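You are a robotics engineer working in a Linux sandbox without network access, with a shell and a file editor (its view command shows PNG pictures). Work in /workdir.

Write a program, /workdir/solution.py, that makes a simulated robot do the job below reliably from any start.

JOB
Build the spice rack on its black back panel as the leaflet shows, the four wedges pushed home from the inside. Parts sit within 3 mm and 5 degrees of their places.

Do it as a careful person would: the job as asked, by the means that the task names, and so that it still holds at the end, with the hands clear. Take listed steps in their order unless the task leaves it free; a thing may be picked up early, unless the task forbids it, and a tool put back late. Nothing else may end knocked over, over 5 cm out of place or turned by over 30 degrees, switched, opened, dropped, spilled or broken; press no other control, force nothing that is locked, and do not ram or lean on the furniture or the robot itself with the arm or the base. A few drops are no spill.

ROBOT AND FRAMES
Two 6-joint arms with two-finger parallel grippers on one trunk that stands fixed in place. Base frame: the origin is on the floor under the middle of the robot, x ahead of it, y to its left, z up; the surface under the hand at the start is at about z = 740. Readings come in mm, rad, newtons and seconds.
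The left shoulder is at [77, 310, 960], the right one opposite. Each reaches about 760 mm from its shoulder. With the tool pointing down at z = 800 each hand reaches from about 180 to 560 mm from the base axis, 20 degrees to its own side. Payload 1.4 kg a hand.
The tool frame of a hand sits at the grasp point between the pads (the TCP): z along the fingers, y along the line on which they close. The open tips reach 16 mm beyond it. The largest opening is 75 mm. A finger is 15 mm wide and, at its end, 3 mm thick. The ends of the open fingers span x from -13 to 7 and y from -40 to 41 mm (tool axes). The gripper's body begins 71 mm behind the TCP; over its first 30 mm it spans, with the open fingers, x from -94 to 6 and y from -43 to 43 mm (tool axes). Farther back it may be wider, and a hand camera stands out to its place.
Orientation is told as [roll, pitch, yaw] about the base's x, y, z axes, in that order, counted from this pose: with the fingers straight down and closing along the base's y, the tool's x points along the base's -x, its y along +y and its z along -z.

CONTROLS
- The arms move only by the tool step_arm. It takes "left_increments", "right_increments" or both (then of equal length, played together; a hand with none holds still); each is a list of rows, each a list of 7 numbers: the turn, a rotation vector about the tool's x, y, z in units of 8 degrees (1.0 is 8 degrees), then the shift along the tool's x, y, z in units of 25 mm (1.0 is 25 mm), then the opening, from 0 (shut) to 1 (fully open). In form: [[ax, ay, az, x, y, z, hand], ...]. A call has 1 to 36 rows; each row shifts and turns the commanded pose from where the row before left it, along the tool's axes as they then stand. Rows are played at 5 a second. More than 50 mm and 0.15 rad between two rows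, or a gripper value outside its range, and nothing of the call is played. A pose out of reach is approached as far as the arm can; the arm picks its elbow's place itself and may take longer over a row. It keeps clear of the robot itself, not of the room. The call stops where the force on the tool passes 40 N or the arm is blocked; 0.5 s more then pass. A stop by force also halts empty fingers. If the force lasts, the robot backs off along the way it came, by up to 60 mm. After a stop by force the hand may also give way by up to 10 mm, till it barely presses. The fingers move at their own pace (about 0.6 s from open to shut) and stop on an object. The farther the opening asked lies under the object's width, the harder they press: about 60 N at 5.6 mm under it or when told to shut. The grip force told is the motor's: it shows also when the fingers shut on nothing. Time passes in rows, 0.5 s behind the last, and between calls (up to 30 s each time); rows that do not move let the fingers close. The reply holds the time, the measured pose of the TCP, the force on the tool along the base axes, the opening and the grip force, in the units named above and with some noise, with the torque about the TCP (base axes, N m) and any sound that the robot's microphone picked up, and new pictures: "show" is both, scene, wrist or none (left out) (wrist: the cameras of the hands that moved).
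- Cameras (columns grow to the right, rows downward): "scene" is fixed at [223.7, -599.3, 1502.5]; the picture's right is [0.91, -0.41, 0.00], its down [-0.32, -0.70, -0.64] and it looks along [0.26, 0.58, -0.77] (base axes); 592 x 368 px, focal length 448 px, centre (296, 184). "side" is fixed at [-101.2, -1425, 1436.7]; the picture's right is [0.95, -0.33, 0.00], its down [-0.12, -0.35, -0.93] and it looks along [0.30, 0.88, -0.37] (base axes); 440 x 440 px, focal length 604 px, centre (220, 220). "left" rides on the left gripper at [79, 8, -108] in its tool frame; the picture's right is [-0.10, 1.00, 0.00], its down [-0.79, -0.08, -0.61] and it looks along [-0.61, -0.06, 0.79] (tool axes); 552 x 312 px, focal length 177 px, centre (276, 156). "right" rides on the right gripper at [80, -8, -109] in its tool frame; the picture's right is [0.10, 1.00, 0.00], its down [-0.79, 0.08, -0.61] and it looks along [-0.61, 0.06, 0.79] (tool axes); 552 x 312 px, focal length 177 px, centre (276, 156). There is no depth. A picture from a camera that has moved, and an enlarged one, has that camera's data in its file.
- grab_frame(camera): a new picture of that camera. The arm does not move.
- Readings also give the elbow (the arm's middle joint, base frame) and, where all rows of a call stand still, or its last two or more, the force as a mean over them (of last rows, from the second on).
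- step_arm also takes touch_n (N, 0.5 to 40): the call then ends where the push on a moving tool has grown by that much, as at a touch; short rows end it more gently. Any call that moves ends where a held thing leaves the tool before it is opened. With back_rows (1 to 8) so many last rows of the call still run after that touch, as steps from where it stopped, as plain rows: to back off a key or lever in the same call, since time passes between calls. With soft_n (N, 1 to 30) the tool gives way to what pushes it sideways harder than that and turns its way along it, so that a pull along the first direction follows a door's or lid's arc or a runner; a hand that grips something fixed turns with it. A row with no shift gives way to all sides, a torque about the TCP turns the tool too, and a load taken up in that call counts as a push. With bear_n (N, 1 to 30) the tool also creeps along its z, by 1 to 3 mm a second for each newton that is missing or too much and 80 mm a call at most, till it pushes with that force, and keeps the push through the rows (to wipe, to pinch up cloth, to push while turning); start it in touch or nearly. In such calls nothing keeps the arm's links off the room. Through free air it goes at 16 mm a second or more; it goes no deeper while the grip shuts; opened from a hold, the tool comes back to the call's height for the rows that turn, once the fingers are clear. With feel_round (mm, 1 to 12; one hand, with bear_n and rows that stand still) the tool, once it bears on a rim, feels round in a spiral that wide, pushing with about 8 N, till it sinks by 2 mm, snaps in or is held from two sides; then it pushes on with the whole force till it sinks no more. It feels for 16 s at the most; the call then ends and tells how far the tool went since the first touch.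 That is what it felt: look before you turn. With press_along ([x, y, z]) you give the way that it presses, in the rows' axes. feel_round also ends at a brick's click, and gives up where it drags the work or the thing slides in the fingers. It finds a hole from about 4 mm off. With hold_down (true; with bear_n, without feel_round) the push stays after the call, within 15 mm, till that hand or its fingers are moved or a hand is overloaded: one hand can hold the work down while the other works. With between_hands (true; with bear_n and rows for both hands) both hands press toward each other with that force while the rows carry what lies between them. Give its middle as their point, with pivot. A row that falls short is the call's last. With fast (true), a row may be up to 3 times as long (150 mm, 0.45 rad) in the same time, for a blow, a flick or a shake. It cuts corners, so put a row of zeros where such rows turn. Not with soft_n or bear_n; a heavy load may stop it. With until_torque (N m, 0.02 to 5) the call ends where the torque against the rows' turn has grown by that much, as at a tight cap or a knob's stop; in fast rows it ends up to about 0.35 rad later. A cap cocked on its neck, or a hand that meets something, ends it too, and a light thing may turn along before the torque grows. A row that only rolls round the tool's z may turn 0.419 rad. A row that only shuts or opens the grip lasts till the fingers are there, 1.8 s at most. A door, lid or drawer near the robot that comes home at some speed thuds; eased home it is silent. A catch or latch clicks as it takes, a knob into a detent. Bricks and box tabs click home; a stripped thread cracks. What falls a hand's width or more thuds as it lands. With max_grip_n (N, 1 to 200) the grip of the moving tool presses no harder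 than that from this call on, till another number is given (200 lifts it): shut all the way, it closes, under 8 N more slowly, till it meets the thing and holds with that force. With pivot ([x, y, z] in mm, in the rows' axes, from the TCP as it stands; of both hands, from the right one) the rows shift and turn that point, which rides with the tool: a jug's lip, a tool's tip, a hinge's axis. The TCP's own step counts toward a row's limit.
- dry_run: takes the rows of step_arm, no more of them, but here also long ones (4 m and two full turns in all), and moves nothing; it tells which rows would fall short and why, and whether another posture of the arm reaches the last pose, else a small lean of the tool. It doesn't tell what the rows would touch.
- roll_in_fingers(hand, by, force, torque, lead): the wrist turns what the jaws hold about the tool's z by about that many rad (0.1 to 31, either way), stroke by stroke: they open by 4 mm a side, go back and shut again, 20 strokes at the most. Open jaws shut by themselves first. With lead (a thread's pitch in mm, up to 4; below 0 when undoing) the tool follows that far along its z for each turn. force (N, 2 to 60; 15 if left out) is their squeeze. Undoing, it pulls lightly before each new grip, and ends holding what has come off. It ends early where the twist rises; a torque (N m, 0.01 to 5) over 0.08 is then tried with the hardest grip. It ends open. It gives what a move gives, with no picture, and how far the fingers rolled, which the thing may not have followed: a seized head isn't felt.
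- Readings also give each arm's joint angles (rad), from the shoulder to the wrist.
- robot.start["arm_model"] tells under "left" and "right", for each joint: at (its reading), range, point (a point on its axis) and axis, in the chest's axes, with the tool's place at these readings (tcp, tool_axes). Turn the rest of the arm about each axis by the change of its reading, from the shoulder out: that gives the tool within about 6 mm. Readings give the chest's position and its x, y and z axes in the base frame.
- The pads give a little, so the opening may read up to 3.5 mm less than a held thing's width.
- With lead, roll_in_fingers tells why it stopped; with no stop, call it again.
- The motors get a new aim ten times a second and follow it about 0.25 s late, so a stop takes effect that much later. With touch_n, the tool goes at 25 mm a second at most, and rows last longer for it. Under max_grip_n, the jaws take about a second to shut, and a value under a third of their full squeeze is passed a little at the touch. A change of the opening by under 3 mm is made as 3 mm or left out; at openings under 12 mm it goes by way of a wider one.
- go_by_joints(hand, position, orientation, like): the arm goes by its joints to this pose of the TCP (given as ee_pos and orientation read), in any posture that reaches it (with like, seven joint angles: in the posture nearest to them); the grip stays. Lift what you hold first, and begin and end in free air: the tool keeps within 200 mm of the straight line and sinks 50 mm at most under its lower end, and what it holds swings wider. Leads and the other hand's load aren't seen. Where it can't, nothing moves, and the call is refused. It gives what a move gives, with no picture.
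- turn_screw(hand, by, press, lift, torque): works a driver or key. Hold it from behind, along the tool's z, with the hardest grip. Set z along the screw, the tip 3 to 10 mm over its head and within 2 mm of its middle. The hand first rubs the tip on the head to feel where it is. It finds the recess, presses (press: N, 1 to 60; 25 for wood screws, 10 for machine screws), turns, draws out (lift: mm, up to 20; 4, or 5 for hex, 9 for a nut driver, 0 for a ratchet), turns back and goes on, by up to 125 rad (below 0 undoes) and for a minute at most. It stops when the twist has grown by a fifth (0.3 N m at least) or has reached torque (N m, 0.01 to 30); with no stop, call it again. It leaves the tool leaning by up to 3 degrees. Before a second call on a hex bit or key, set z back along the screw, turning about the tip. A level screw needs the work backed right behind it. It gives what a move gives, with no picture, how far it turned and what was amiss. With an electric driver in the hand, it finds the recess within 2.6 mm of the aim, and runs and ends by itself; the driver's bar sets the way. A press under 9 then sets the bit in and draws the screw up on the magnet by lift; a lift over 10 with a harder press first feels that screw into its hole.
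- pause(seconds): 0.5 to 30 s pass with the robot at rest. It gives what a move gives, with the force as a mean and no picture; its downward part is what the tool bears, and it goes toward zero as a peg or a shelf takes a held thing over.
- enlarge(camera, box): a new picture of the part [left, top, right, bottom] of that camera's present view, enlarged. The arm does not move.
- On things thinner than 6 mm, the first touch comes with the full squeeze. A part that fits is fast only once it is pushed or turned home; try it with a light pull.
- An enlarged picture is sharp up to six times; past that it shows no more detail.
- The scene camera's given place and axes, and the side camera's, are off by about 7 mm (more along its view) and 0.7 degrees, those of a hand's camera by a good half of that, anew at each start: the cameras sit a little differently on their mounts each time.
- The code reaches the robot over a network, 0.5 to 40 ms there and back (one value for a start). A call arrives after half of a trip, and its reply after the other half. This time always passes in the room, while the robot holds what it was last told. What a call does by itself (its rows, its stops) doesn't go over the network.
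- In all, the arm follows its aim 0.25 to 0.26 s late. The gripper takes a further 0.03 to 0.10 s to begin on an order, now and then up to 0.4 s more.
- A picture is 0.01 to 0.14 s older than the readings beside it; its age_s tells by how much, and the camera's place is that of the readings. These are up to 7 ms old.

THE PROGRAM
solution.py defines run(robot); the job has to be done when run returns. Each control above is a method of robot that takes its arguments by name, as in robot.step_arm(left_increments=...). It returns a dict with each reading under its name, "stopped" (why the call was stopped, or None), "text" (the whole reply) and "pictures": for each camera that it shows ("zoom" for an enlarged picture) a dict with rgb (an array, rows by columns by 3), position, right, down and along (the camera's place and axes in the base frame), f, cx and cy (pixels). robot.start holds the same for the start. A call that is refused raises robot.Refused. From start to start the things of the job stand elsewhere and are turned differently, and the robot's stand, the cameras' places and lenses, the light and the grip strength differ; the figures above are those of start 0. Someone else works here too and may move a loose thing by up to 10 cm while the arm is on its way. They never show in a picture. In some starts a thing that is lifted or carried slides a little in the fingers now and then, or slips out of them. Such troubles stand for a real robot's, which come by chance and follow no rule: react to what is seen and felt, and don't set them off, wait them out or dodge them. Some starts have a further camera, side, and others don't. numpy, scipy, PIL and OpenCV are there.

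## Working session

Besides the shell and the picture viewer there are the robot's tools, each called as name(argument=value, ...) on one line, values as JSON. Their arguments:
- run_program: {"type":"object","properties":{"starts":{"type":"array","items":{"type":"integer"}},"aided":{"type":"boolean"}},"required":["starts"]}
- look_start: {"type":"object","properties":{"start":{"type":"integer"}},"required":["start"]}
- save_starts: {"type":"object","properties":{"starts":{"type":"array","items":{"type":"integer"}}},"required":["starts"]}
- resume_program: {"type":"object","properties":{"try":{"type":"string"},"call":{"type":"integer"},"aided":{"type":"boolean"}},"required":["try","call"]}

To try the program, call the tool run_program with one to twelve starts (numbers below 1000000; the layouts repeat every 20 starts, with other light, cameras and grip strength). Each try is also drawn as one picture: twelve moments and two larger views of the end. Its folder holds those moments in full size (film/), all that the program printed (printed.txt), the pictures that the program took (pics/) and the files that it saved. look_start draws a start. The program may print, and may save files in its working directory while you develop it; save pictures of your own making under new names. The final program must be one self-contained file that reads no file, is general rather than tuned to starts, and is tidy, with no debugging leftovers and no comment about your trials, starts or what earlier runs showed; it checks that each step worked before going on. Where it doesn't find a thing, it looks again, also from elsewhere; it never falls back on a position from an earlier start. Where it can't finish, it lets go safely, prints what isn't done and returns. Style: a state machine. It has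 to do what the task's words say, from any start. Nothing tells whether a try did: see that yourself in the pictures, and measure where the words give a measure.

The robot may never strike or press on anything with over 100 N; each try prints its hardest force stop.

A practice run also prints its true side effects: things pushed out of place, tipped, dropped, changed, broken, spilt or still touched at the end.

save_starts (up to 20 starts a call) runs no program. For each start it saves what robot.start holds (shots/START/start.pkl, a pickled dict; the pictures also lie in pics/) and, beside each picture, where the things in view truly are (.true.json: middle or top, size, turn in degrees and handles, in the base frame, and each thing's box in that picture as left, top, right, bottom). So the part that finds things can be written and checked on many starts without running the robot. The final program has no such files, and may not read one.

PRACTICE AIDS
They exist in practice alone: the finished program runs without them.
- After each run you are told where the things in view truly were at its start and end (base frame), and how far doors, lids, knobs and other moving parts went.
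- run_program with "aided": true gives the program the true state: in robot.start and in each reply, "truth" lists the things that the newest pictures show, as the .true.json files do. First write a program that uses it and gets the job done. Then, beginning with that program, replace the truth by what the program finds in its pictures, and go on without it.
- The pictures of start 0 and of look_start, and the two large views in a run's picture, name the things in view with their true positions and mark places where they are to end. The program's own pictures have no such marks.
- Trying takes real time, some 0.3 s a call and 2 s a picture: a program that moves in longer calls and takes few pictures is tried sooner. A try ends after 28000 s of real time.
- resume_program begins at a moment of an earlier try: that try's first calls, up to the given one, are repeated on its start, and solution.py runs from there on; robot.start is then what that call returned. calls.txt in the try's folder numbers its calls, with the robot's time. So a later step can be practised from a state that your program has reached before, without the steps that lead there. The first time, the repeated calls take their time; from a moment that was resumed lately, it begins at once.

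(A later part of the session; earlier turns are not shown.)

View /workdir/v/z.png

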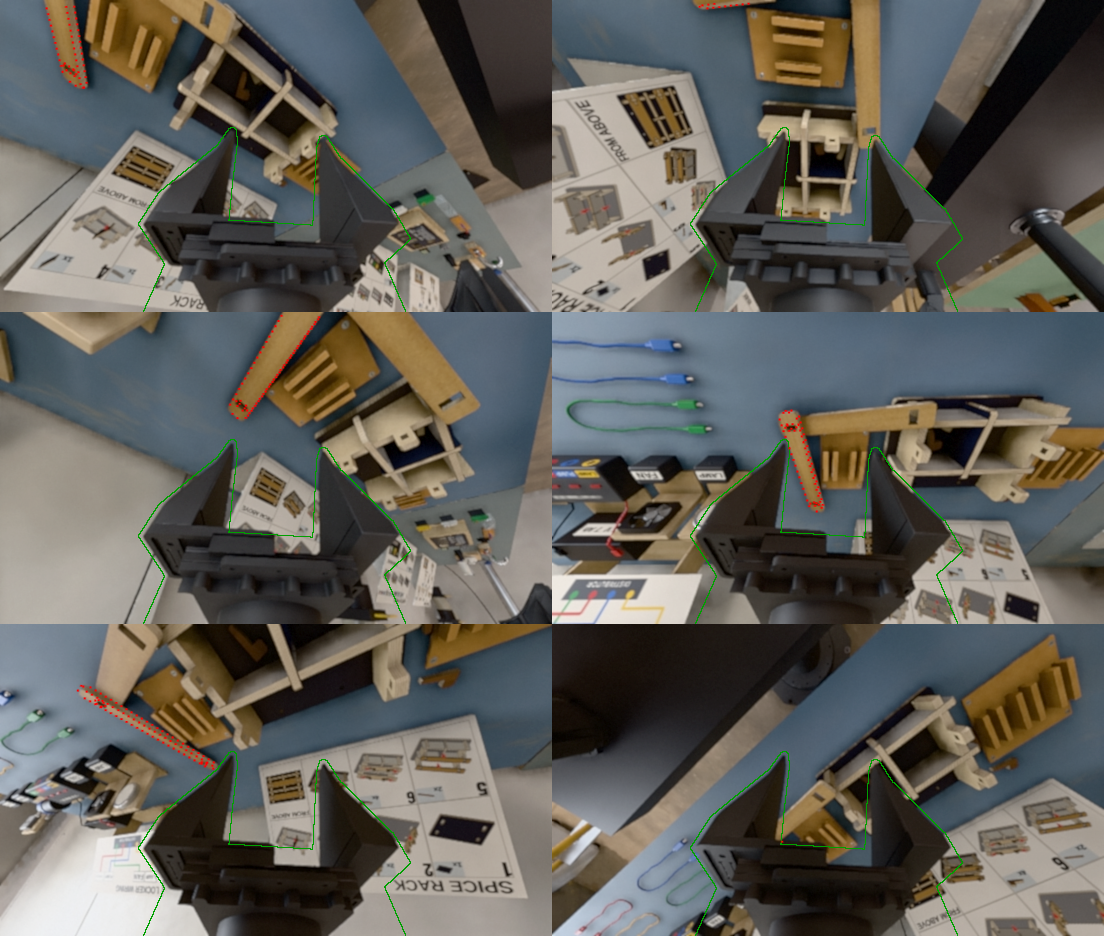

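```bash
cd /workdir; ls; wc -l src/*
```

```text
__pycache__
build.py
dev.py
devrun.py
e1.py
e10.py
e11.py
e12.py
e13.py
e14.py
e15.py
e16.py
e2.py
e3.py
e4.py
e5.py
e6.py
e7.py
e8.py
e9.py
ed.py
exp1.py
exp2.py
exp3.py
exp4.py
exp5.py
exp6.py
fallback_034.py
fallen.py
fd.py
final.py
fing.py
fing2.py
geo.py
job0.py
kcal.pkl
kcal.py
kcal2.py
kin.py
lay.py
lib0.py
mock.py
pics
plan_all.py
rect.py
relook.py
runs
sheet.py
shots
show.py
solution.py
src
src_030
src_031
src_032
src_034
src_039
start0
sv.py
t1.py
t10.py
t11.py
t12.py
t13.py
t14.py
t15.py
t16.py
t17.py
t18.py
t19.py
t2.py
t20.py
t21.py
t22.py
t23.py
t24.py
t25.py
t26.py
t27.py
t28.py
t29.py
t3.py
t30.py
t31.py
t32.py
t4.py
t5.py
t6.py
t7.py
t8.py
t9.py
v
whole.py
   249 src/a_geom.py
   313 src/b_fit.py
   363 src/c_arm.py
   274 src/d_plan.py
   287 src/e_work.py
   405 src/f_survey.py
   647 src/g_job.py
  2538 total
```

```bash
cd /workdir; cat src/f_survey.py
```

```text
# ---------------------------------------------------------------- finding things

def ramp(x, low, high):
    return np.clip((x - low) / (high - low), 0, 1)


def tones(rgb):
    """Log brightness, redness and greenness."""
    red, green, blue = np.moveaxis(np.log(rgb + 15), -1, 0)
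    return np.concatenate([colour(rgb), (green - (red + blue) / 2)[..., None]], -1)


def relative_tones(shots, views):
    """For each view, the tones of its pixels less those of the bench, as that camera sees it."""
    middle = np.mgrid[240:640:8, -400:400:8, BENCH_Z:BENCH_Z + 1].reshape(3, -1).T
    for shot, view in zip(shots, views):
        rgb = np.vstack([v.colours_at(middle) for s, v in zip(shots, views) if s.hand is shot.hand])
        blue = rgb[:, 2] - rgb[:, 0]
        yield tones(view.smooth) - np.median(tones(rgb[blue > np.median(blue)]), axis=0)


def cues(light, red, green):
    """From 0 to 1, how much a colour is of each kind; its tones are given relative to the bench's."""
    warm, dark = ramp(red, 0.15, 0.4), ramp(light, -0.4, -0.7) * ramp(red, 0.5, 0.3)
    coloured = ramp(np.abs(green), 0.1, 0.2)
    return {"warm": warm, "dark": dark, "pale": warm * ramp(light, 0, 0.4) * ramp(red, 1.1, 0.85),
            "bench": ramp(np.abs(red), 0.3, 0.15) * ramp(light, -0.9, -0.6) * (1 - coloured),
            "thing": np.max([ramp(red, 0.35, 0.5), ramp(light, -0.7, -1.0), ramp(light, 0.5, 0.8), coloured], axis=0)}


class Sweep:
    """What several shots agree on, at any height over the bench. What the screens hide is left out."""

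    PITCH = BenchMap.PITCH / 2
    CELLS = np.indices(2 * np.array(BenchMap.SHAPE)).transpose(1, 2, 0) * PITCH + BenchMap.CORNER

    def __init__(self, shots, screens=()):
        self.views = [shot.fixed_view() for shot in shots]
        self.cues = [cues(*np.moveaxis(relative, 2, 0)) for relative in relative_tones(shots, self.views)]
        for view in self.views:
            view.hide([apply(t.world, t.board.corners()) for t in screens], 1.5)

    def points(self, height):
        return np.dstack([self.CELLS, np.full(self.CELLS.shape[:2], BENCH_Z + height)])

    def level(self, cue, height):
        """For each cell at this height, from 0 to 1, how surely every view that sees it shows the cue there."""
        sums, origin = np.array([0.3, 0.4]), [*BenchMap.CORNER, BENCH_Z + height, 1]
        for view, shown in zip(self.views, self.cues):
            camera = view.camera.world
            lens = np.array([[view.f, 0, view.centre[0]], [0, view.f, view.centre[1]], [0, 0, 1]])
            warp = lens @ inv(camera)[:3] @ np.c_[[0, self.PITCH, 0, 0], [self.PITCH, 0, 0, 0], origin]
            votes = (np.dstack([1 - shown[cue], np.ones_like(shown[cue])]) * (1 - view.hidden[..., None])).astype(np.float32)
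            votes = cv2.warpPerspective(votes, warp, self.CELLS.shape[1::-1], flags=cv2.INTER_LINEAR | cv2.WARP_INVERSE_MAP)
            squares = ((self.CELLS[:, :1, 0] - camera[0, 3]) ** 2 + (self.CELLS[:1, :, 1] - camera[1, 3]) ** 2
                       + (origin[2] - camera[2, 3]) ** 2) / 450 ** 2
            sums = sums + votes / (1 + squares * squares * squares)[..., None]
        return np.exp(-2.5 * sums[..., 0] / sums[..., 1]).astype(np.float32)

    def section(self, board, T, height):
        """A template of the board's cross-section at a height, set against a ring round it."""
        half = int(max(board.size) / 2 / self.PITCH) + 14
        offsets = (np.indices((2 * half + 1,) * 2).reshape(2, -1).T - half) * self.PITCH
        local = apply(inv(T @ board.plane), np.c_[offsets, np.full(len(offsets), BENCH_Z + height)])
        inside = (np.abs(local) <= board.half).all(1)
        inside[inside] = board.contains(local[inside, :2])
        away = cv2.distanceTransform((~inside).reshape(2 * half + 1, -1).astype(np.uint8), cv2.DIST_L2, 3) * self.PITCH
        inside, ring = away == 0, (away > 2.5) & (away < 8 + min(board.size[:2]) / 15)
        return (inside / inside.sum() - ring / ring.sum()).astype(np.float32)

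    def bare(self):
        """The largest patch of bench that nothing stands on."""
        bare = cv2.morphologyEx((self.level("bench", 0) > 0.45).astype(np.uint8), cv2.MORPH_OPEN, np.ones((5, 5), np.uint8))
        patches = cv2.connectedComponents(bare, connectivity=4)[1]
        return patches == 1 + np.bincount(patches.ravel(), minlength=2)[1:].argmax()

    def behind_front_edge(self):
        return self.CELLS[..., 0] > self.CELLS[(self.bare().sum(1) > 60).argmax(), 0, 0] + 12

    def candidates(self, board, sign, most):
        """The poses where the board shows its sign best, the best first."""
        levels = np.array([self.level(sign.cue, height) for height in sign.heights]) * self.behind_front_edge()
        best, best_yaw = np.full(levels[0].shape, -1.0), np.zeros(levels[0].shape)
        for yaw in sign.yaws:
            score = np.mean([cv2.filter2D(level, -1, self.section(board, rot("z", yaw) @ sign.rest, height))
                             for level, height in zip(levels, sign.heights)], axis=0)
            best, best_yaw = np.maximum(best, score), np.where(score > best, yaw, best_yaw)
        for _ in range(most):
            cell = np.unravel_index(best.argmax(), best.shape)
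            if best[cell] < 0.12:
                break
            yield shift(*self.CELLS[cell]) @ rot("z", best_yaw[cell]) @ sign.rest
            offsets = (self.CELLS - self.CELLS[cell]) @ rot("z", best_yaw[cell])[:2, :2]
            best[(np.abs(offsets) < board.size[:2] * [0.8, 0.5] + 10).all(2)] = -1


class Evidence:
    """How much each pixel of some shots speaks for a board's face or rim, and against the things known to be there.
    It finds a board that has fallen, in whatever attitude."""

    BINS, LOW, STEP = 48, np.array([-2.6, -0.8, -0.4]), np.array([0.08, 0.07, 0.02])
    RARE = 2e-5
    WALNUT_TONES = np.array([-0.8, 1.35, 0.1])
    WALNUT_COVARIANCE = np.array([[0.16, 0.028, 0.012], [0.028, 0.1225, 0.031], [0.012, 0.031, 0.01]])

    def __init__(self, shots, things, board):
        self.board, self.patches, self.views = board, board.patches(), [shot.fixed_view() for shot in shots]
        self.depths, materials = map(np.array, zip(*[self._expect(view, things) for view in self.views]))
        bins = np.array([((relative - self.LOW) / self.STEP).clip(0, self.BINS - 1).astype(int) @ self.BINS ** np.arange(2, -1, -1)
                         for relative in relative_tones(shots, self.views)])
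        near = (self.depths > 0) & (self.depths < 350)
        shares, self.maps = self._colour_shares(bins[near], materials[near]), []
        for shown, expected in zip(bins, materials):
            usual = np.max([cv2.dilate(np.uint8(expected == m), None) * share[shown] for m, share in enumerate(shares)], axis=0)
            self.maps.append(np.log((shares[[board.face, board.rim]][:, shown] + self.RARE) / (usual + self.RARE)).clip(-2, 3))

    @staticmethod
    def _expect(view, things):
        """The depth and the material that each pixel should show; no depth where it is not to be looked at."""
        pixels = np.indices(view.hidden.shape)[::-1, ::2, ::2]
        depth, material = (a.reshape(pixels.shape[1:]).repeat(2, 0).repeat(2, 1)[:view.size[1], :view.size[0]]
                           for a in cast(things, view.camera.world[:3, 3], view.rays(pixels.reshape(2, -1).T + 0.5)))
        return np.pad(np.where(view.hidden, 0, depth)[1:-1, 1:-1], 1), material

    def _colour_shares(self, bins, materials):
        """For each material, the share of its pixels in each bin of colours."""
        shape = (self.BINS,) * 3
        counts = [gaussian_filter(np.bincount(bins[materials == m], minlength=self.BINS ** 3).reshape(shape) * 1.0, 1).ravel()
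                  for m in range(len(LOOK))]
        away = (np.indices(shape).reshape(3, -1).T + 0.5) * self.STEP + self.LOW - self.WALNUT_TONES
        counts[WALNUT] = np.exp(-0.5 * (away @ np.linalg.inv(self.WALNUT_COVARIANCE) * away).sum(1))
        return np.array([count / max(count.sum(), 1) for count in counts])

    def _pixels(self, k, points):
        """Where the points are in a view, and whether nothing is in front of them."""
        view = self.views[k]
        p = apply(inv(view.camera.world), points)
        pixels = (view.centre + 0.5 + view.f * p[..., :2] / np.maximum(p[..., 2:], 1)).clip(0, view.size - 1).astype(int)
        at = pixels[..., 1], pixels[..., 0]
        return at, (p[..., 2] < self.depths[k][at] + 3) & (p[..., 2] > 30)

    def _inside(self, points):
        """How much the views agree that each point is inside the board."""
        total, weights = 0, 0.5
        for k, view in enumerate(self.views):
            at, free = self._pixels(k, points)
            weight = free / (1 + (np.linalg.norm(points - view.camera.world[:3, 3], axis=1) / 400) ** 6)
            total, weights = total + weight * self.maps[k].max(0)[at], weights + weight
        return total / weights

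    def _score(self, R, p, every, chosen):
        """The evidence that the chosen views give for each of some poses, from every so many patches."""
        points, normals, on_rim = (column[::every] for column in self.patches)
        placed, total = points @ R.swapaxes(1, 2) + p[:, None], 0
        for k in chosen:
            sight = self.views[k].camera.world[:3, 3] - p
            facing = ((sight[:, None] @ R)[:, 0] @ normals.T).clip(0) * 250 / (sight ** 2).sum(1, keepdims=True)
            at, free = self._pixels(k, placed)
            total = total + (self.maps[k][(on_rim, *at)] * free * facing).mean(1)
        return total

    def _climb(self, seeds, rng, count=2000):
        """Draws poses that hold one of the seeds, and improves the best by random steps. Returns a few, the best first."""
        size = self.board.size
        chosen = sorted((k for k in range(len(self.views)) if self._pixels(k, seeds)[1].any()),
                        key=lambda k: np.linalg.norm(self.views[k].camera.world[:3, 3] - seeds[0]))[:8]
        R = Rotation.from_euler("xyz", rng.normal(0, [25 / size[1], (35 / size[0]) ** 0.7, 9], (count, 3))).as_matrix()
        p = rng.choice(seeds, count) - 0.7 * (R @ rng.choice(self.patches[0], count)[..., None])[..., 0]
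        score, scale = self._score(R, p, 5, chosen), np.r_[np.sqrt(size / 40), 2 / np.maximum(np.roll(size, 1), np.roll(size, 2))]
        for step, kept, every in zip(np.geomspace(7, 0.7, 12), np.geomspace(120, 8, 12).astype(int), np.repeat([5, 3, 1], 4)):
            best, shape = np.argsort(-score)[:kept], (kept, 400 // kept + 4, 6)
            moves = rng.normal(0, step * scale, shape) * (rng.random(shape) < 0.6)
            moves[:, 0] = 0
            p = p[best, None] + moves[..., :3] @ R[best].swapaxes(1, 2)
            R = R[best, None] @ Rotation.from_rotvec(moves[..., 3:].reshape(-1, 3)).as_matrix().reshape(kept, -1, 3, 3)
            score = self._score(R.reshape(-1, 3, 3), p.reshape(-1, 3), every, chosen).reshape(kept, -1)
            R, p, score = (column[np.arange(kept), score.argmax(1)] for column in (R, p, score))
        return [pose(p[k], R[k]) for k in np.argsort(-score)]

    def candidates(self, points, most):
        """For each of the likeliest places among some points, a few poses that differ."""
        rng, length = np.random.default_rng(0), self.board.size[0]
        for _ in range(most):
            worth = self._inside(points)
            points, worth = points[worth > 0.3], worth[worth > 0.3]
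            if len(points) < 3:
                break
            likely = points[np.argsort(-worth)[:1500]]
            masses = [(worth[near] ** 2).sum() for near in cKDTree(points).query_ball_point(likely, length / 12 + 6)]
            distances = np.linalg.norm(points - likely[np.argmax(masses)], axis=1)
            near = distances < length / 3
            poses = self._climb(points[near & (worth >= np.median(worth[near]))], rng)
            poses[1:1] = [poses[0] @ OTHER_FACE] if self.board is WEDGE else []
            yield [T for k, T in enumerate(poses) if all(gap(T, S)[1] > 25 for S in poses[:k])][:4]
            for view, depths in zip(self.views, self.depths):
                view.hide([apply(poses[0], self.board.corners())], 1.5)
                depths[view.hidden > 0] = 0
            points = points[distances > 12]


def resting(board, foot=0.0):
    return shift(z=BENCH_Z + foot + board.size[2] / 2)


Sign = collections.namedtuple("Sign", "rest cue heights yaws")

# How each thing rests, the cue that shows it, the heights over the bench where it does, and the headings to try.
SIGNS = {
    BACK: Sign(resting(BACK), "dark", [11.5], range(0, 180, 4)),
    RAIL: Sign(resting(RAIL), "warm", [8], range(0, 180, 3)),
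    SHELF: Sign(resting(SHELF, 6), "pale", [65.5], range(0, 180, 3)),
    SIDE: Sign(resting(SIDE, 6), "pale", [77, 103.5], range(0, 360, 3)),
    DIVIDER: Sign(resting(DIVIDER, 6), "pale", [65.5], range(0, 180, 4)),
    LEAFLET: Sign(shift(z=BENCH_Z + 1) @ rot("x", -27) @ shift(0, 10, 148.5), "warm", [6, 30], range(-130, -49)),
    WEDGE: Sign(resting(WEDGE), "warm", [5], range(0, 180, 10)),
}
KIT = {BACK: 1, SIDE: 2, SHELF: 2, DIVIDER: 1, RAIL: 2, WEDGE: 4}
HOLDERS = 5

# The dust extractor that hangs over the bench, above the cameras' sight: boxes, from the middle of the fixed holders.
EXTRACTOR = np.array([[(186, 340, 290), (240, 418, 304)], [(230, 296, 282), (385, 461, 312)], [(253, 330, 207), (363, 428, 800)]])


def overlap(board, T, thing, scale=1.0):
    """Whether a board at this pose, shrunk to the scale, would touch the thing or pass through it."""
    local = apply(inv(thing.world @ thing.board.plane) @ T, scale * board.skin)
    local = local[(np.abs(local) < thing.board.half + [0, 0, 1]).all(1)]
    return thing.board.contains(local[:, :2]).sum() > len(board.skin) / 10


Trial = collections.namedtuple("Trial", "score agreement pose")


class Survey:
    """Looks over the bench with both hands' cameras, finds the parts, and learns how the arms' readings err."""

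    # Where the tool goes, for the left hand: x, y, z, heading and tilt.
    STATIONS = ((340, 70, 960, -20, -5), (400, 230, 950, -75, 0), (470, 330, 930, -25, 15),
                (330, 300, 950, 20, -5), (440, 70, 940, 45, 10), (270, 110, 950, 60, -15))

    FAIR = {SIDE: 0.3, SHELF: 0.3, DIVIDER: 0.3, RAIL: 0.55, WEDGE: 0.55}

    def __init__(self, work, shots):
        self.work, self.belief, self.shots = work, work.belief, shots
        for part in work.all(*KIT):
            self.belief.forget(part)
        self.before, self.views = Belief().become(self.belief), [shot.fixed_view() for shot in shots]

    @classmethod
    def go_round(cls, work, turn):
        """Takes the shots; each turn from slightly other places."""
        shots, aside = [], shift(0, 35 * np.sin(2.4 * turn)) @ rot("z", 15 * np.sin(1.7 * turn))
        for hand in work.hands:
            work.make_way_for(hand)
            hand.opening = hand.FULL_OPENING
            for x, y, z, heading, tilt in cls.STATIONS:
                poses = [shift(x, y * hand.side, z) @ aside @ rot("z", heading * hand.side) @ rot("y", -tilt - more) @ DOWN
                         for more in range(0, 20, 3)]
                with contextlib.suppress(OutOfReach):
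                    work.travel(hand, poses[(hand.postures(poses)[1] > 0.1).argmax()])
                    shots.append(hand.shoot())
        return cls(work, shots)

    def calibrate(self, mm, degrees):
        """Fits the arms' errors and the parts' places to all shots, beginning with the doubts from before them."""
        self.belief.become(self.before)
        parts = self.work.all(*KIT)
        for part in parts:
            if part.parent is None:
                self.belief.put(part, play_at_rest(part.world, mm, degrees))
        for shot in self.shots:
            self.work.study([shot], parts)
        for hand in self.work.hands:
            hand.update_pose()
        self.views = [shot.fixed_view() for shot in self.shots]

    def trial(self, board, T, cov, *but):
        """Fits the board from a pose to the shots that show it best.
        The agreement is not a number where too little of the board is in view."""
        thing, belief, others = Node(T, None, board), Belief(), self.work.standing(*but)
        belief.put(thing, cov)
        views = sorted(self.views, key=lambda v: -len(edge_points(v, thing, others + [thing], 4)[0]))[:6]
        fit = Fit(belief, [thing], others, views)
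        fit.step(views, 5, 12, 40).loosen(6).step(views, 4, 5)
        return Trial(fit.score, fit.found[thing] if fit.count[thing] >= 15 else np.nan, thing.local)

    def confirm(self, board, poses, cov, *but):
        """The best fit from any of the poses."""
        return max((self.trial(board, T, cov, *but) for T in poses), key=lambda trial: trial.score)

    def is_there(self, part):
        """Whether the part, or one that is mounted on it, shows where it is thought to be."""
        return any(self.trial(t.board, t.world, spread(1.5, 1), t).agreement > 0.4 for t in self.work.things if part in t.chain())

    def forget_strays(self):
        """Drops the loose parts that no longer show where they were."""
        for part in self.work.all(*KIT):
            if part.parent is None and part is not self.work.back:
                trial = self.trial(part.board, part.world, play_at_rest(part.world, 3, 3), part)
                if trial.agreement < self.FAIR[part.board] - 0.1:
                    self.work.remove(part)

    def find_back(self):
        work = self.work
        for T in Sweep(self.shots).candidates(BACK, SIGNS[BACK], 1):
            work.back = back = work.back or work.add(BACK, T)
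            back.local = min(T, T @ rot("z", 180), key=lambda S: gap(S, back.local)[1])
            self.calibrate(12, 4)
            if not any(t.parent is back for t in work.things):
                back.local = self.confirm(BACK, [back.local, back.local @ rot("z", 180)], on_bench(2, 1), back).pose

    def trials_of_standing(self, board, most, lifts=(0,)):
        """The best fit at each of the places that show the sign of a board in its proper attitude."""
        screens = [t for t in self.work.things if t.board is not BACK] if board is WEDGE else []
        turns = (0, 180) if board in (SIDE, WEDGE) else (0,)
        for T in Sweep(self.shots, screens).candidates(board, SIGNS[board], most):
            if len(self.work.all(board)) < KIT[board] and not any(overlap(board, T, thing) for thing in self.work.things):
                yield self.confirm(board, [shift(z=z) @ T @ rot("z", turn) for turn in turns for z in lifts],
                                   on_bench(4, 1 + 300 / board.size[0]))

    def search(self, board):
        """Adds the parts of this kind that are not known yet. The upright boards stand in holders at first;
        later they may also stand on the bench or on the back panel."""
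        work, upright = self.work, board in (SIDE, SHELF, DIVIDER)
        in_holder = upright and len(work.all(PLATE)) < HOLDERS
        if len(work.all(board)) == KIT[board]:
            return
        for trial in self.trials_of_standing(board, KIT[board] + 5, (0, -6, 6) if upright and not in_holder else (0,)):
            if trial.agreement > self.FAIR[board]:
                part = work.add(board, trial.pose, on_bench(3, 3))
                if in_holder and all(np.linalg.norm((part.world - plate.world)[:2, 3]) > 25 for plate in work.all(PLATE)):
                    work.add_holder(part)

    def trial_of_fallen(self, board, T):
        """Fits the board freely, and also lying flat, which is far likelier."""
        slack = 1 + 150 / board.size[0]
        free = self.trial(board, T, spread(2, [4, slack, slack]))
        T = self.work.at_rest(board, free.pose)
        flat = self.trial(board, T, play_at_rest(T, 2.5, slack))
        return max(flat, free._replace(score=0.93 * free.score - 5), key=lambda trial: trial.score)

    def landing_places(self, board):
        """Points that a fallen board may hold: over the bench where it was found bare, and over the kit and its holders."""
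        work, bench = self.work, self.work.bench
        bare = cv2.morphologyEx(np.uint8(bench.bare), cv2.MORPH_CLOSE, np.ones((15, 15), np.uint8)) > 0
        low, high = bare & ~bench.under_any(work.all(LEAFLET), -20), bench.under_any(work.all(PLATE, *KIT), 15)
        layers = [(bench.cells[low if height < board.size[0] / 2 + 2 else high], BENCH_Z + height) for height in range(3, 105, 5)]
        return np.vstack([np.c_[cells, np.full(len(cells), z)] for cells, z in layers])

    def is_plausible(self, board, trial, places):
        return (trial.agreement > 0.58 and trial.score > 50 and board.foot(trial.pose) > BENCH_Z - 4
                and np.linalg.norm(places - trial.pose[:3, 3], axis=1).min() < 12
                and not any(overlap(board, trial.pose, thing, 0.5) for thing in self.work.things))

    def search_fallen(self, board):
        """Once the bench has been mapped, adds the rails or wedges that are not known, however they lie."""
        work = self.work
        while work.bench.bare.any() and len(work.all(board)) < KIT[board]:
            places = self.landing_places(board)
            trials = [self.trial_of_fallen(board, T) for poses in Evidence(self.shots, work.things, board).candidates(places, 6) for T in poses]
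            trials = [trial for trial in [*trials, *self.trials_of_standing(board, 4)] if self.is_plausible(board, trial, places)]
            if not trials:
                break
            T = max(trials, key=lambda trial: trial.score).pose
            T = T @ rot("x", 180) if board is RAIL and T[2, 2] < 0 else T
            work.add(board, T, play_at_rest(T, 3, 3))

    def map_bench(self):
        """Notes where the bench is bare, and piles up points where other people's things stand."""
        bench, things = self.work.bench, self.work.things
        sweep, own = Sweep(self.shots, things), bench.under_any(things, 16)
        bench.bare |= sweep.bare()[::2, ::2] | bench.under_any(things, 8)
        solid, clutter = ~own & sweep.behind_front_edge()[::2, ::2], []
        for height in range(5, 200, 12):
            solid &= (sweep.level("thing", height) > 0.45)[::2, ::2]
            rim = solid & (cv2.erode(solid.astype(np.uint8), np.ones((3, 3), np.uint8)) == 0)
            clutter.append(sweep.points(height)[::2, ::2][rim])
        self.work.clutter = np.vstack(clutter)
        holders = [plate.world[:3, 3] for plate in self.work.all(PLATE)]
        for hand in self.work.hands if len(holders) == HOLDERS else ():
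            hand.overhead = EXTRACTOR + np.mean(holders, axis=0)

    def run(self):
        """Looks for the parts that are not known. Returns the kinds that are still missing."""
        work = self.work
        if work.back is None or not self.is_there(work.back):
            self.find_back()
        else:
            self.calibrate(3, 1.5)
        if work.back is None or not self.is_there(work.back):
            return [BACK]
        self.forget_strays()
        self.search_fallen(RAIL)
        for board in (RAIL, SHELF, SIDE, DIVIDER):
            self.search(board)
        self.calibrate(5, 2)
        if not work.all(LEAFLET):
            for T in Sweep(self.shots, work.things).candidates(LEAFLET, SIGNS[LEAFLET], 1):
                work.add(LEAFLET, T)
        self.search_fallen(WEDGE)
        self.search(WEDGE)
        self.map_bench()
        return [board for board, number in KIT.items() if len(work.all(board)) < number]
```

```bash
cd /workdir; cat src/g_job.py | sed -n 1,340p
```

```text
# ---------------------------------------------------------------- the joints of the rack

# The leading edge's offset from its place, the part's tilt, and the force to push with.
Stroke = collections.namedtuple("Stroke", "offset tilt force", defaults=[(0, 0, 0), (0, 0, 0)])

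# A run-up to a pose just short of a touch, which is aimed by eye to within the slack; the pushes that follow;
# and for each end of the leading edge how near its place these have to bring it.
Stage = collections.namedtuple("Stage", "run_up aim slack pushes depths")


def straight_in(aim, way, slack, pushes, depths):
    return Stage(aim._replace(offset=np.subtract(aim.offset, 12 * np.array(way))), aim, slack, pushes, depths)


def home(force, ends):
    return Stage(None, None, None, [Stroke((0, 0, 0), force=force)], [1.5] * ends)


def swaying(stroke, force):
    return [stroke._replace(force=np.add(stroke.force, way * np.array(force))) for way in (1, -1, 0)]


class Fitting:
    """How a part is worked into its place, in the axes of that place. A leading edge of the part goes in first,
    with the part tilted; a push to the side then finds the wall of the hole, and the part is straightened.
    The whole can be mirrored. A part that slides in over a bed first feels the bed's height."""

    def __init__(self, entry, way, sway, ends, mirrors, stages, bed=None):
        self.entry, self.way, self.sway, self.ends = shift(*entry), np.array(way), sway, np.array(ends, float)
        self.mirrors, self.stages, self.bed = [np.array(m) for m in mirrors], stages, bed

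    def pose(self, mirror, stroke):
        """The part's pose relative to its place."""
        R = (rot("x", stroke.tilt[0]) @ rot("y", stroke.tilt[1]) @ rot("z", stroke.tilt[2]))[:3, :3] * np.outer(mirror, mirror)
        lead = self.ends[0] * mirror
        return pose(lead + stroke.offset * mirror, R) @ shift(*-lead)

    def misses(self, mirror, wanted, actual):
        """For each end of the leading edge, the way from where it is to where it should be."""
        return apply(wanted, self.ends * mirror) - apply(actual, self.ends * mirror)

    def stage_at(self, mirror, actual):
        """The number of the first stage that a part at this pose has not passed."""
        misses = self.misses(mirror, np.eye(4), actual)
        astray = np.abs(misses[:, self.way == 0]).max(1) > 4
        passed = [(np.isinf(s.depths) | (misses @ self.way < s.depths) & ~astray).all() for s in self.stages]
        return (passed + [False]).index(False)

    def play(self, scale=1.0):
        """Covariance of a part that is in its place, but perhaps not quite home."""
        return spread(0.2 + 2 * np.abs(self.way), [0.3, 0.8, 0.2]) * scale ** 2


DOWNWARD, OUTWARD = (0, 0, -1), (1, 0, 0)


def halving_joint(half_span, entry):
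    return Fitting((0, 0, entry), DOWNWARD, (2, 0, 0), [(half_span, 0, -30), (-half_span, 0, -30)], [(1, 1, 1)], [
        straight_in(Stroke((0, 0, 63)), DOWNWARD, (0.6, 0.6, 1.3), [Stroke((0, 0, 53))], (56.5, 56.5)),
        straight_in(Stroke((0, 0, 33)), DOWNWARD, (0.6, 1.0, 1.3), [Stroke((0, 0, 24))], (27.5, 27.5)),
        home((0, 0, -4), 2)])


FITTINGS = {
    SIDE: Fitting((0, 0, 38), DOWNWARD, (0, 1.5, 0), [(-60, 6, -49), (69, 6, -49)], [(1, 1, 1), (1, -1, 1)], [
        straight_in(Stroke((0, -1.6, 14), (-11, 0, 0)), DOWNWARD, (0.5, 0.6, 1.2), [
            Stroke((0, -1.6, 9.6), (-11, 0, 0)),
            Stroke((0, 0, 9), (-11, 0, 0), (0, 1.8, 0)),
            Stroke((0, 0, 5.5), (-5, 0, 0), (0, 1.2, 0))], (8.3, 8.3)),
        home((0, 0, -4), 2)]),
    SHELF: halving_joint(SIDE_X, 104),
    DIVIDER: halving_joint(45, 84),
    RAIL: Fitting((0, 0, 50), DOWNWARD, (2.2, 0, 0), [(106, 0, -4.5), (-106, 0, -4.5)], [(1, 1, 1), (-1, 1, 1)], [
        straight_in(Stroke((1.8, 0, 29), (0, 9, 0)), DOWNWARD, [(0.7, 1.0, 1.2), (2, 2, 4)], [
            Stroke((1.8, 0, 23.7), (0, 9, 0)),
            Stroke((0, 0, 23), (0, 9, 0), (-1.8, 0, 0)),
            Stroke((0, 0, 21.5), (0, 4.5, 0), (-0.8, 0, 0))], (24.5, np.inf)),
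        Stage(Stroke((0, 0, 21.5), (0, 4.5, 0)), Stroke((0, 0, 21.5), (0, 2.3, 0)), [(2, 2, 2), (0.6, 1.3, 1.5)],
              swaying(Stroke((0, 0, 22.5), (0, 0.2, 0)), (2.2, 0, 0)) + [Stroke((0, 0, 22.5), (0, -0.9, 0))], (25.5, 24.3)),
        home((0, 0, -4), 2)]),
    WEDGE: Fitting((-42, 0, 26), OUTWARD, (0, 1.5, 0), [(23, 4.5, -11)], [(1, 1, 1), (1, -1, 1)], [
        straight_in(Stroke((-34, -2, 1.4), (0, 3, -12)), OUTWARD, (2, 0.8, 0.55), [
            Stroke((-28, -2, 1.4), (0, 3, -12)),
            Stroke((-27.5, 0, 1.4), (0, 3, -12), (0.4, 1.3, 0)),
            Stroke((-24, 0, 1), (0, 2, -4), (0.8, 0.8, 0)),
            Stroke((-17, 0, 0.6), (0, 1, 0), (1, 0, 0))], [24.5]),
        home((2.5, 0, 0), 1)], bed=Stroke((-40, -2, 0), (0, 5, -12))),
}


class Slot:
    """A place on the back panel, the ways round that a part may sit in it, and the part that sits there."""

    def __init__(self, board, place, turns=(0,)):
        self.board, self.places = board, [place @ rot("z", turn) for turn in turns]
        self.part, self.place, self.pressings = None, None, 0

    def is_home(self):
        if self.part is None:
            return False
        misses = FITTINGS[self.board].misses(1, self.place, self.part.local)
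        return np.linalg.norm(misses, axis=1).max() < 1.8


def leaflet_order():
    return ([Slot(SIDE, shift(x, 0, 43.5) @ rot("z", 90)) for x in (-SIDE_X, SIDE_X)]
            + [Slot(SHELF, shift(0, y, 36), (0, 180)) for y in SHELF_Y]
            + [Slot(DIVIDER, shift(0, np.mean(SHELF_Y), 36), (90, -90))]
            + [Slot(RAIL, shift(0, y, 70.5), (0, 180)) for y in RAIL_Y]
            + [Slot(WEDGE, rot("z", turn) @ shift(SIDE_X + 1, way * y, 86)) for turn, way in ((0, 1), (180, -1)) for y in RAIL_Y])


class Errand:
    """One move of one part with one grasp: into a slot, given the place in it, or else to a pose on the bench."""

    def __init__(self, cost, hands, costs, part, target, slot=None):
        self.choice = np.unravel_index(costs.argmin(), costs.shape)
        self.cost, self.hand, self.grasp = cost, hands[self.choice[0]], GRASPS[part.board][self.choice[1]]
        self.part, self.target, self.slot = part, target, slot
        self.fitting, self.mirror, self.trim = FITTINGS.get(part.board), None, np.eye(4)
        self.stage, self.jams = None, 0


# ---------------------------------------------------------------- choosing what to do

class Planner:
    """Knows which part sits where, and chooses the next errand."""

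    def __init__(self, work):
        self.work, self.hands, self.slots = work, work.hands, leaflet_order()
        self.stopovers, self.bad_spots = collections.Counter(), []
        self.distrust = {board: np.zeros((2, len(choices))) for board, choices in GRASPS.items()}

    @property
    def back(self):
        return self.work.back

    def mounted(self):
        return [slot.part for slot in self.slots if slot.part]

    def loose(self, *boards):
        return [t for t in self.work.standing(*self.mounted()) if t.board in boards]

    def open_slots(self):
        """The slots that the leaflet's present step has still to fill."""
        empty = [slot for slot in self.slots if not slot.part]
        return [slot for slot in empty if slot.board is empty[0].board]

    def forget(self, part):
        self.work.remove(part)
        for slot in self.slots:
            slot.part = None if slot.part is part else slot.part

    def adopt_mounted(self):
        """Counts a part that was found anew as mounted if it sticks in an open slot."""
        for slot in self.open_slots():
            for part, place in itertools.product(self.loose(slot.board), slot.places):
                off = inv(self.back.world @ place) @ part.world
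                if not slot.part and FITTINGS[slot.board].stage_at(1, off) > 0 and np.all(np.array(gap(off, np.eye(4))) < (30, 15)):
                    part.attach(self.back)
                    slot.part, slot.place = part, place

    def building_site(self):
        """Where the back panel should lie so that both hands reach every joint: the farther aside, the nearer."""
        def best_x(y):
            return 428 - abs(y) / 2

        T = self.back.world
        square = 90 * np.sign(yaw_of(T))
        fixed = self.work.obstacles(self.back, *self.loose(RAIL, WEDGE))
        if -45 < T[0, 3] - best_x(T[1, 3]) < 15 and abs(yaw_of(T) - square) < 10 and fixed.room_for(BACK, T) > 6:
            return T
        sites = [shift(best_x(y), y, T[2, 3]) @ rot("z", square) for y in range(-120, 121, 4)]
        return max(sites, key=lambda S: min(fixed.room_for(BACK, S), 40) - 0.05 * abs(S[1, 3]))

    def way_to(self, site):
        """Poses for the back panel on its way to the site, turning early or late as the holders allow."""
        T, fixed = self.back.world, self.work.obstacles(self.back, *self.loose(RAIL, WEDGE))
        steps, turn = np.linspace(0, 1, 13), wrap(yaw_of(site) - yaw_of(T))
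        ways = [[shift(*(T[:3, 3] + s * (site - T)[:3, 3])) @ rot("z", yaw_of(T) + turn * s ** power) for s in steps]
                for power in (1, 0.5, 2)]
        return max(ways, key=lambda way: sum(min(fixed.room_for(BACK, S), 10) for S in way))

    def rack_before(self, board, site):
        """The rack as it will stand at the site when the turn of this kind of part has come."""
        earlier = itertools.takewhile(lambda slot: slot.board is not board, self.slots)
        return [Node(site, None, BACK)] + [Node(site @ s.places[0], None, s.board) for s in earlier]

    def placing_costs(self, slots, site, obstacles):
        """For each way of filling one of the slots: the slot, the place, and the costs for each hand and grasp.
        A wedge can be steered into its hole only while the hand's camera is on the side of its tip."""
        board = slots[0].board
        fine_work = np.array([np.inf if board is WEDGE and (g.tool[0, 0] < 0.5 or g.cost >= MAKESHIFT) else g.cost
                              for g in GRASPS[board]])
        return [(slot, place, access(self.hands, board, site @ place, obstacles, fine_work, site @ place @ FITTINGS[board].entry))
                for slot in slots for place in slot.places]

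    def taking_costs(self, part, obstacles):
        return access(self.hands, part.board, part.world, obstacles, self.distrust[part.board])

    def spots_for(self, part, keep_free=()):
        """Where a part can be put down: on the bench, or on the back panel while no shelf is on it."""
        spots = self.work.bench.spots(part.board, self.work.standing(part) + list(keep_free))
        if part.board is SIDE:
            obstacles = self.work.obstacles(part)
            poses = [self.back.world @ shift(x, 0, 55) @ rot("z", yaw) for x in (-20, 0, 20) for yaw in range(0, 360, 15)]
            spots += [(T, 0.5) for T in poses if obstacles.room_for(SIDE, T) > 25]
        return [(T, drawback + 6 * sum(np.all(np.array(gap(T, bad)) < (70, 50)) for bad in self.bad_spots)) for T, drawback in spots]

    def stopover_errand(self, part, taking, site, later, keep_free=(), last=True):
        """The move of a part to a spot from which it can be mounted among the later obstacles, or None.
        If this need not be its last stopover, any spot will do where a hand that can mount it reaches it well."""
        placing = self.mounting_costs(part.board, site, last)
        return self.errand_to(self.spots_for(part, keep_free), np.eye(4), part, taking, placing, later)

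    def mounting_costs(self, board, site, exact):
        """The cost of mounting such a board with each hand and grasp; or else, with each hand after a change of grasp."""
        slots = [slot for slot in self.slots if slot.board is board and not slot.part]
        rack = Obstacles(self.rack_before(board, site) + self.mounted())
        placing = np.min([costs for _, _, costs in self.placing_costs(slots, site, rack)], axis=0)
        plain = [grasp.cost if grasp.cost < MAKESHIFT else np.inf for grasp in GRASPS[board]]
        return placing if exact else placing.min(1, keepdims=True) + plain

    def errand_to(self, spots, release, part, taking, placing, later):
        cost, costs, T = stopover(self.hands, part.board, spots, release, taking, placing, self.work.obstacles(part), later)
        return None if T is None else Errand(cost + 2 + 4 * self.stopovers[part], self.hands, costs, part, T)

    def righting_errand(self, part, taking, site):
        """The move that sets a fallen part right, or else lays it on a face from which it can be set right; or None."""
        board, later = part.board, self.work.obstacles(part)
        spots = self.spots_for(part, [Node(T, None, BACK) for T in self.way_to(site)])
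        for_righting = np.tile(np.min([from_above(board, T) for T in RIGHTED[board]], axis=0), (2, 1))

        def letting_go(attitude, placing):
            settled, released = board.set_on(-board.size[2] / 2, flattened(attitude)), board.set_on(2.5 - board.size[2] / 2, attitude)
            return self.errand_to([(T @ settled, drawback) for T, drawback in spots], inv(settled) @ released, part, taking, placing, later)

        for attitudes, placing in ((RIGHTED[board], self.mounting_costs(board, site, False)), (ON_A_FACE[board], for_righting)):
            errands = [letting_go(attitude, placing) for attitude in attitudes]
            if any(errands):
                return min(filter(None, errands), key=lambda errand: errand.cost)
        return None

    def tidying_errand(self, site):
        """The next move for a rail or wedge that has fallen over, or None."""
        fallen = [part for part in self.loose(RAIL, WEDGE) if not is_upright(part) and self.stopovers[part] < 4]
        errands = (self.righting_errand(part, self.taking_costs(part, self.work.obstacles(part)), site) for part in fallen)
        return next(filter(None, errands), None)

    def clearing_errand(self, site):
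        """The move of a rail or wedge that is in the back panel's way, or that the rack would put out of reach."""
        way = self.way_to(site)
        for part in self.loose(RAIL, WEDGE):
            neighbours = [t for t in self.work.standing(part, self.back) if t.board in FIXTURES + (part.board,)]
            later = Obstacles(neighbours + self.rack_before(part.board, site), self.work.clutter)
            in_the_way = min(Obstacles([part]).room_for(BACK, T) for T in way) < 10 and site is not self.back.world
            if self.stopovers[part] < 2 and (in_the_way or self.taking_costs(part, later).min() > 7):
                errand = self.stopover_errand(part, self.taking_costs(part, self.work.obstacles(part)), site, later,
                                              [Node(T, None, BACK) for T in way])
                if errand:
                    return errand
        return None

    def drawing_errand(self, site):
        obstacles, costs = self.work.obstacles(self.back), self.distrust[BACK]
        for T in self.way_to(site)[::6]:
            costs = access(self.hands, BACK, T, obstacles, costs, T)
        return Errand(costs.min(), self.hands, costs, self.back, site) if np.isfinite(costs.min()) else None

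    def building_errand(self):
        """The easiest move that brings the leaflet's present step forward."""
        slots, site = self.open_slots(), self.back.world
        ways = self.placing_costs(slots, site, self.work.obstacles())
        taking = {part: self.taking_costs(part, self.work.obstacles(part)) for part in self.loose(slots[0].board)}
        errands = [Errand((taking[part] + placing).min(), self.hands, taking[part] + placing, part, place, slot)
                   for part in taking for slot, place, placing in ways]
        for last, part in itertools.product((True, False), sorted(taking, key=lambda p: taking[p].min())):
            least = taking[part].min() + min(costs.min() for _, _, costs in ways) + (4 if last else 20)
            if least < min(e.cost for e in errands):
                errands += filter(None, [self.stopover_errand(part, taking[part], site, self.work.obstacles(part), last=last)])
        best = min(errands, key=lambda e: e.cost, default=None)
        if best is None or not np.isfinite(best.cost):
            raise Setback(f"no {NAMES[slots[0].board]} is in sight and in reach")
        return best

    def pressing_errand(self):
        """The grasp on a mounted part that is not quite home, or None."""
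        for slot in self.slots:
            if slot.part and not slot.is_home() and slot.pressings < 2:
                slot.pressings += 1
                costs = self.placing_costs([slot], self.back.world, self.work.obstacles(slot.part))
                costs = next(c for _, place, c in costs if place is slot.place)
                if np.isfinite(costs.min()):
                    return Errand(costs.min(), self.hands, costs, slot.part, slot.place, slot)
        return None

    def riddance_errand(self, errand):
        """The move that gets the part of a failed errand out of the hand, or None."""
        taking = np.full_like(self.distrust[errand.part.board], np.inf)
        taking[errand.choice] = 0
        upright = self.stopover_errand(errand.part, taking, self.back.world, self.work.obstacles(), last=False)
        return upright or (self.righting_errand(errand.part, taking, self.back.world) if errand.part.board in RIGHTED else None)


# ---------------------------------------------------------------- the job

class Job:
    """The state machine. Each state does one step and returns the next state."""

    MOST_STEPS, MOST_SETBACKS, MOST_JAMS, MOST_DRAWINGS, MOST_RIDDANCES = 320, 14, 6, 3, 2

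    def __init__(self, robot):
        self.work = Workplace(robot)
        self.plan, self.hands, self.belief = Planner(self.work), self.work.hands, self.work.belief
        self.troubles = (Setback, robot.Refused, np.linalg.LinAlgError)
        self.errand, self.surveys, self.drawings, self.riddances, self.inspections = None, 0, 0, 0, 0

    def run(self):
        state, setbacks = self.prepare, 0
        for _ in range(self.MOST_STEPS):
            try:
                state = state()
            except self.troubles as trouble:
                print("Setback:", trouble)
                self.note(trouble)
                setbacks += 1
                state = self.recover if setbacks <= self.MOST_SETBACKS else None
            if state is None:
                break
        self.finish()

    @property
    def back(self):
        return self.work.back

    def note(self, trouble):
        """Makes the plan shun the grasp and the spot that were in use, and forget a part that has gone."""
        errand = self.errand
```

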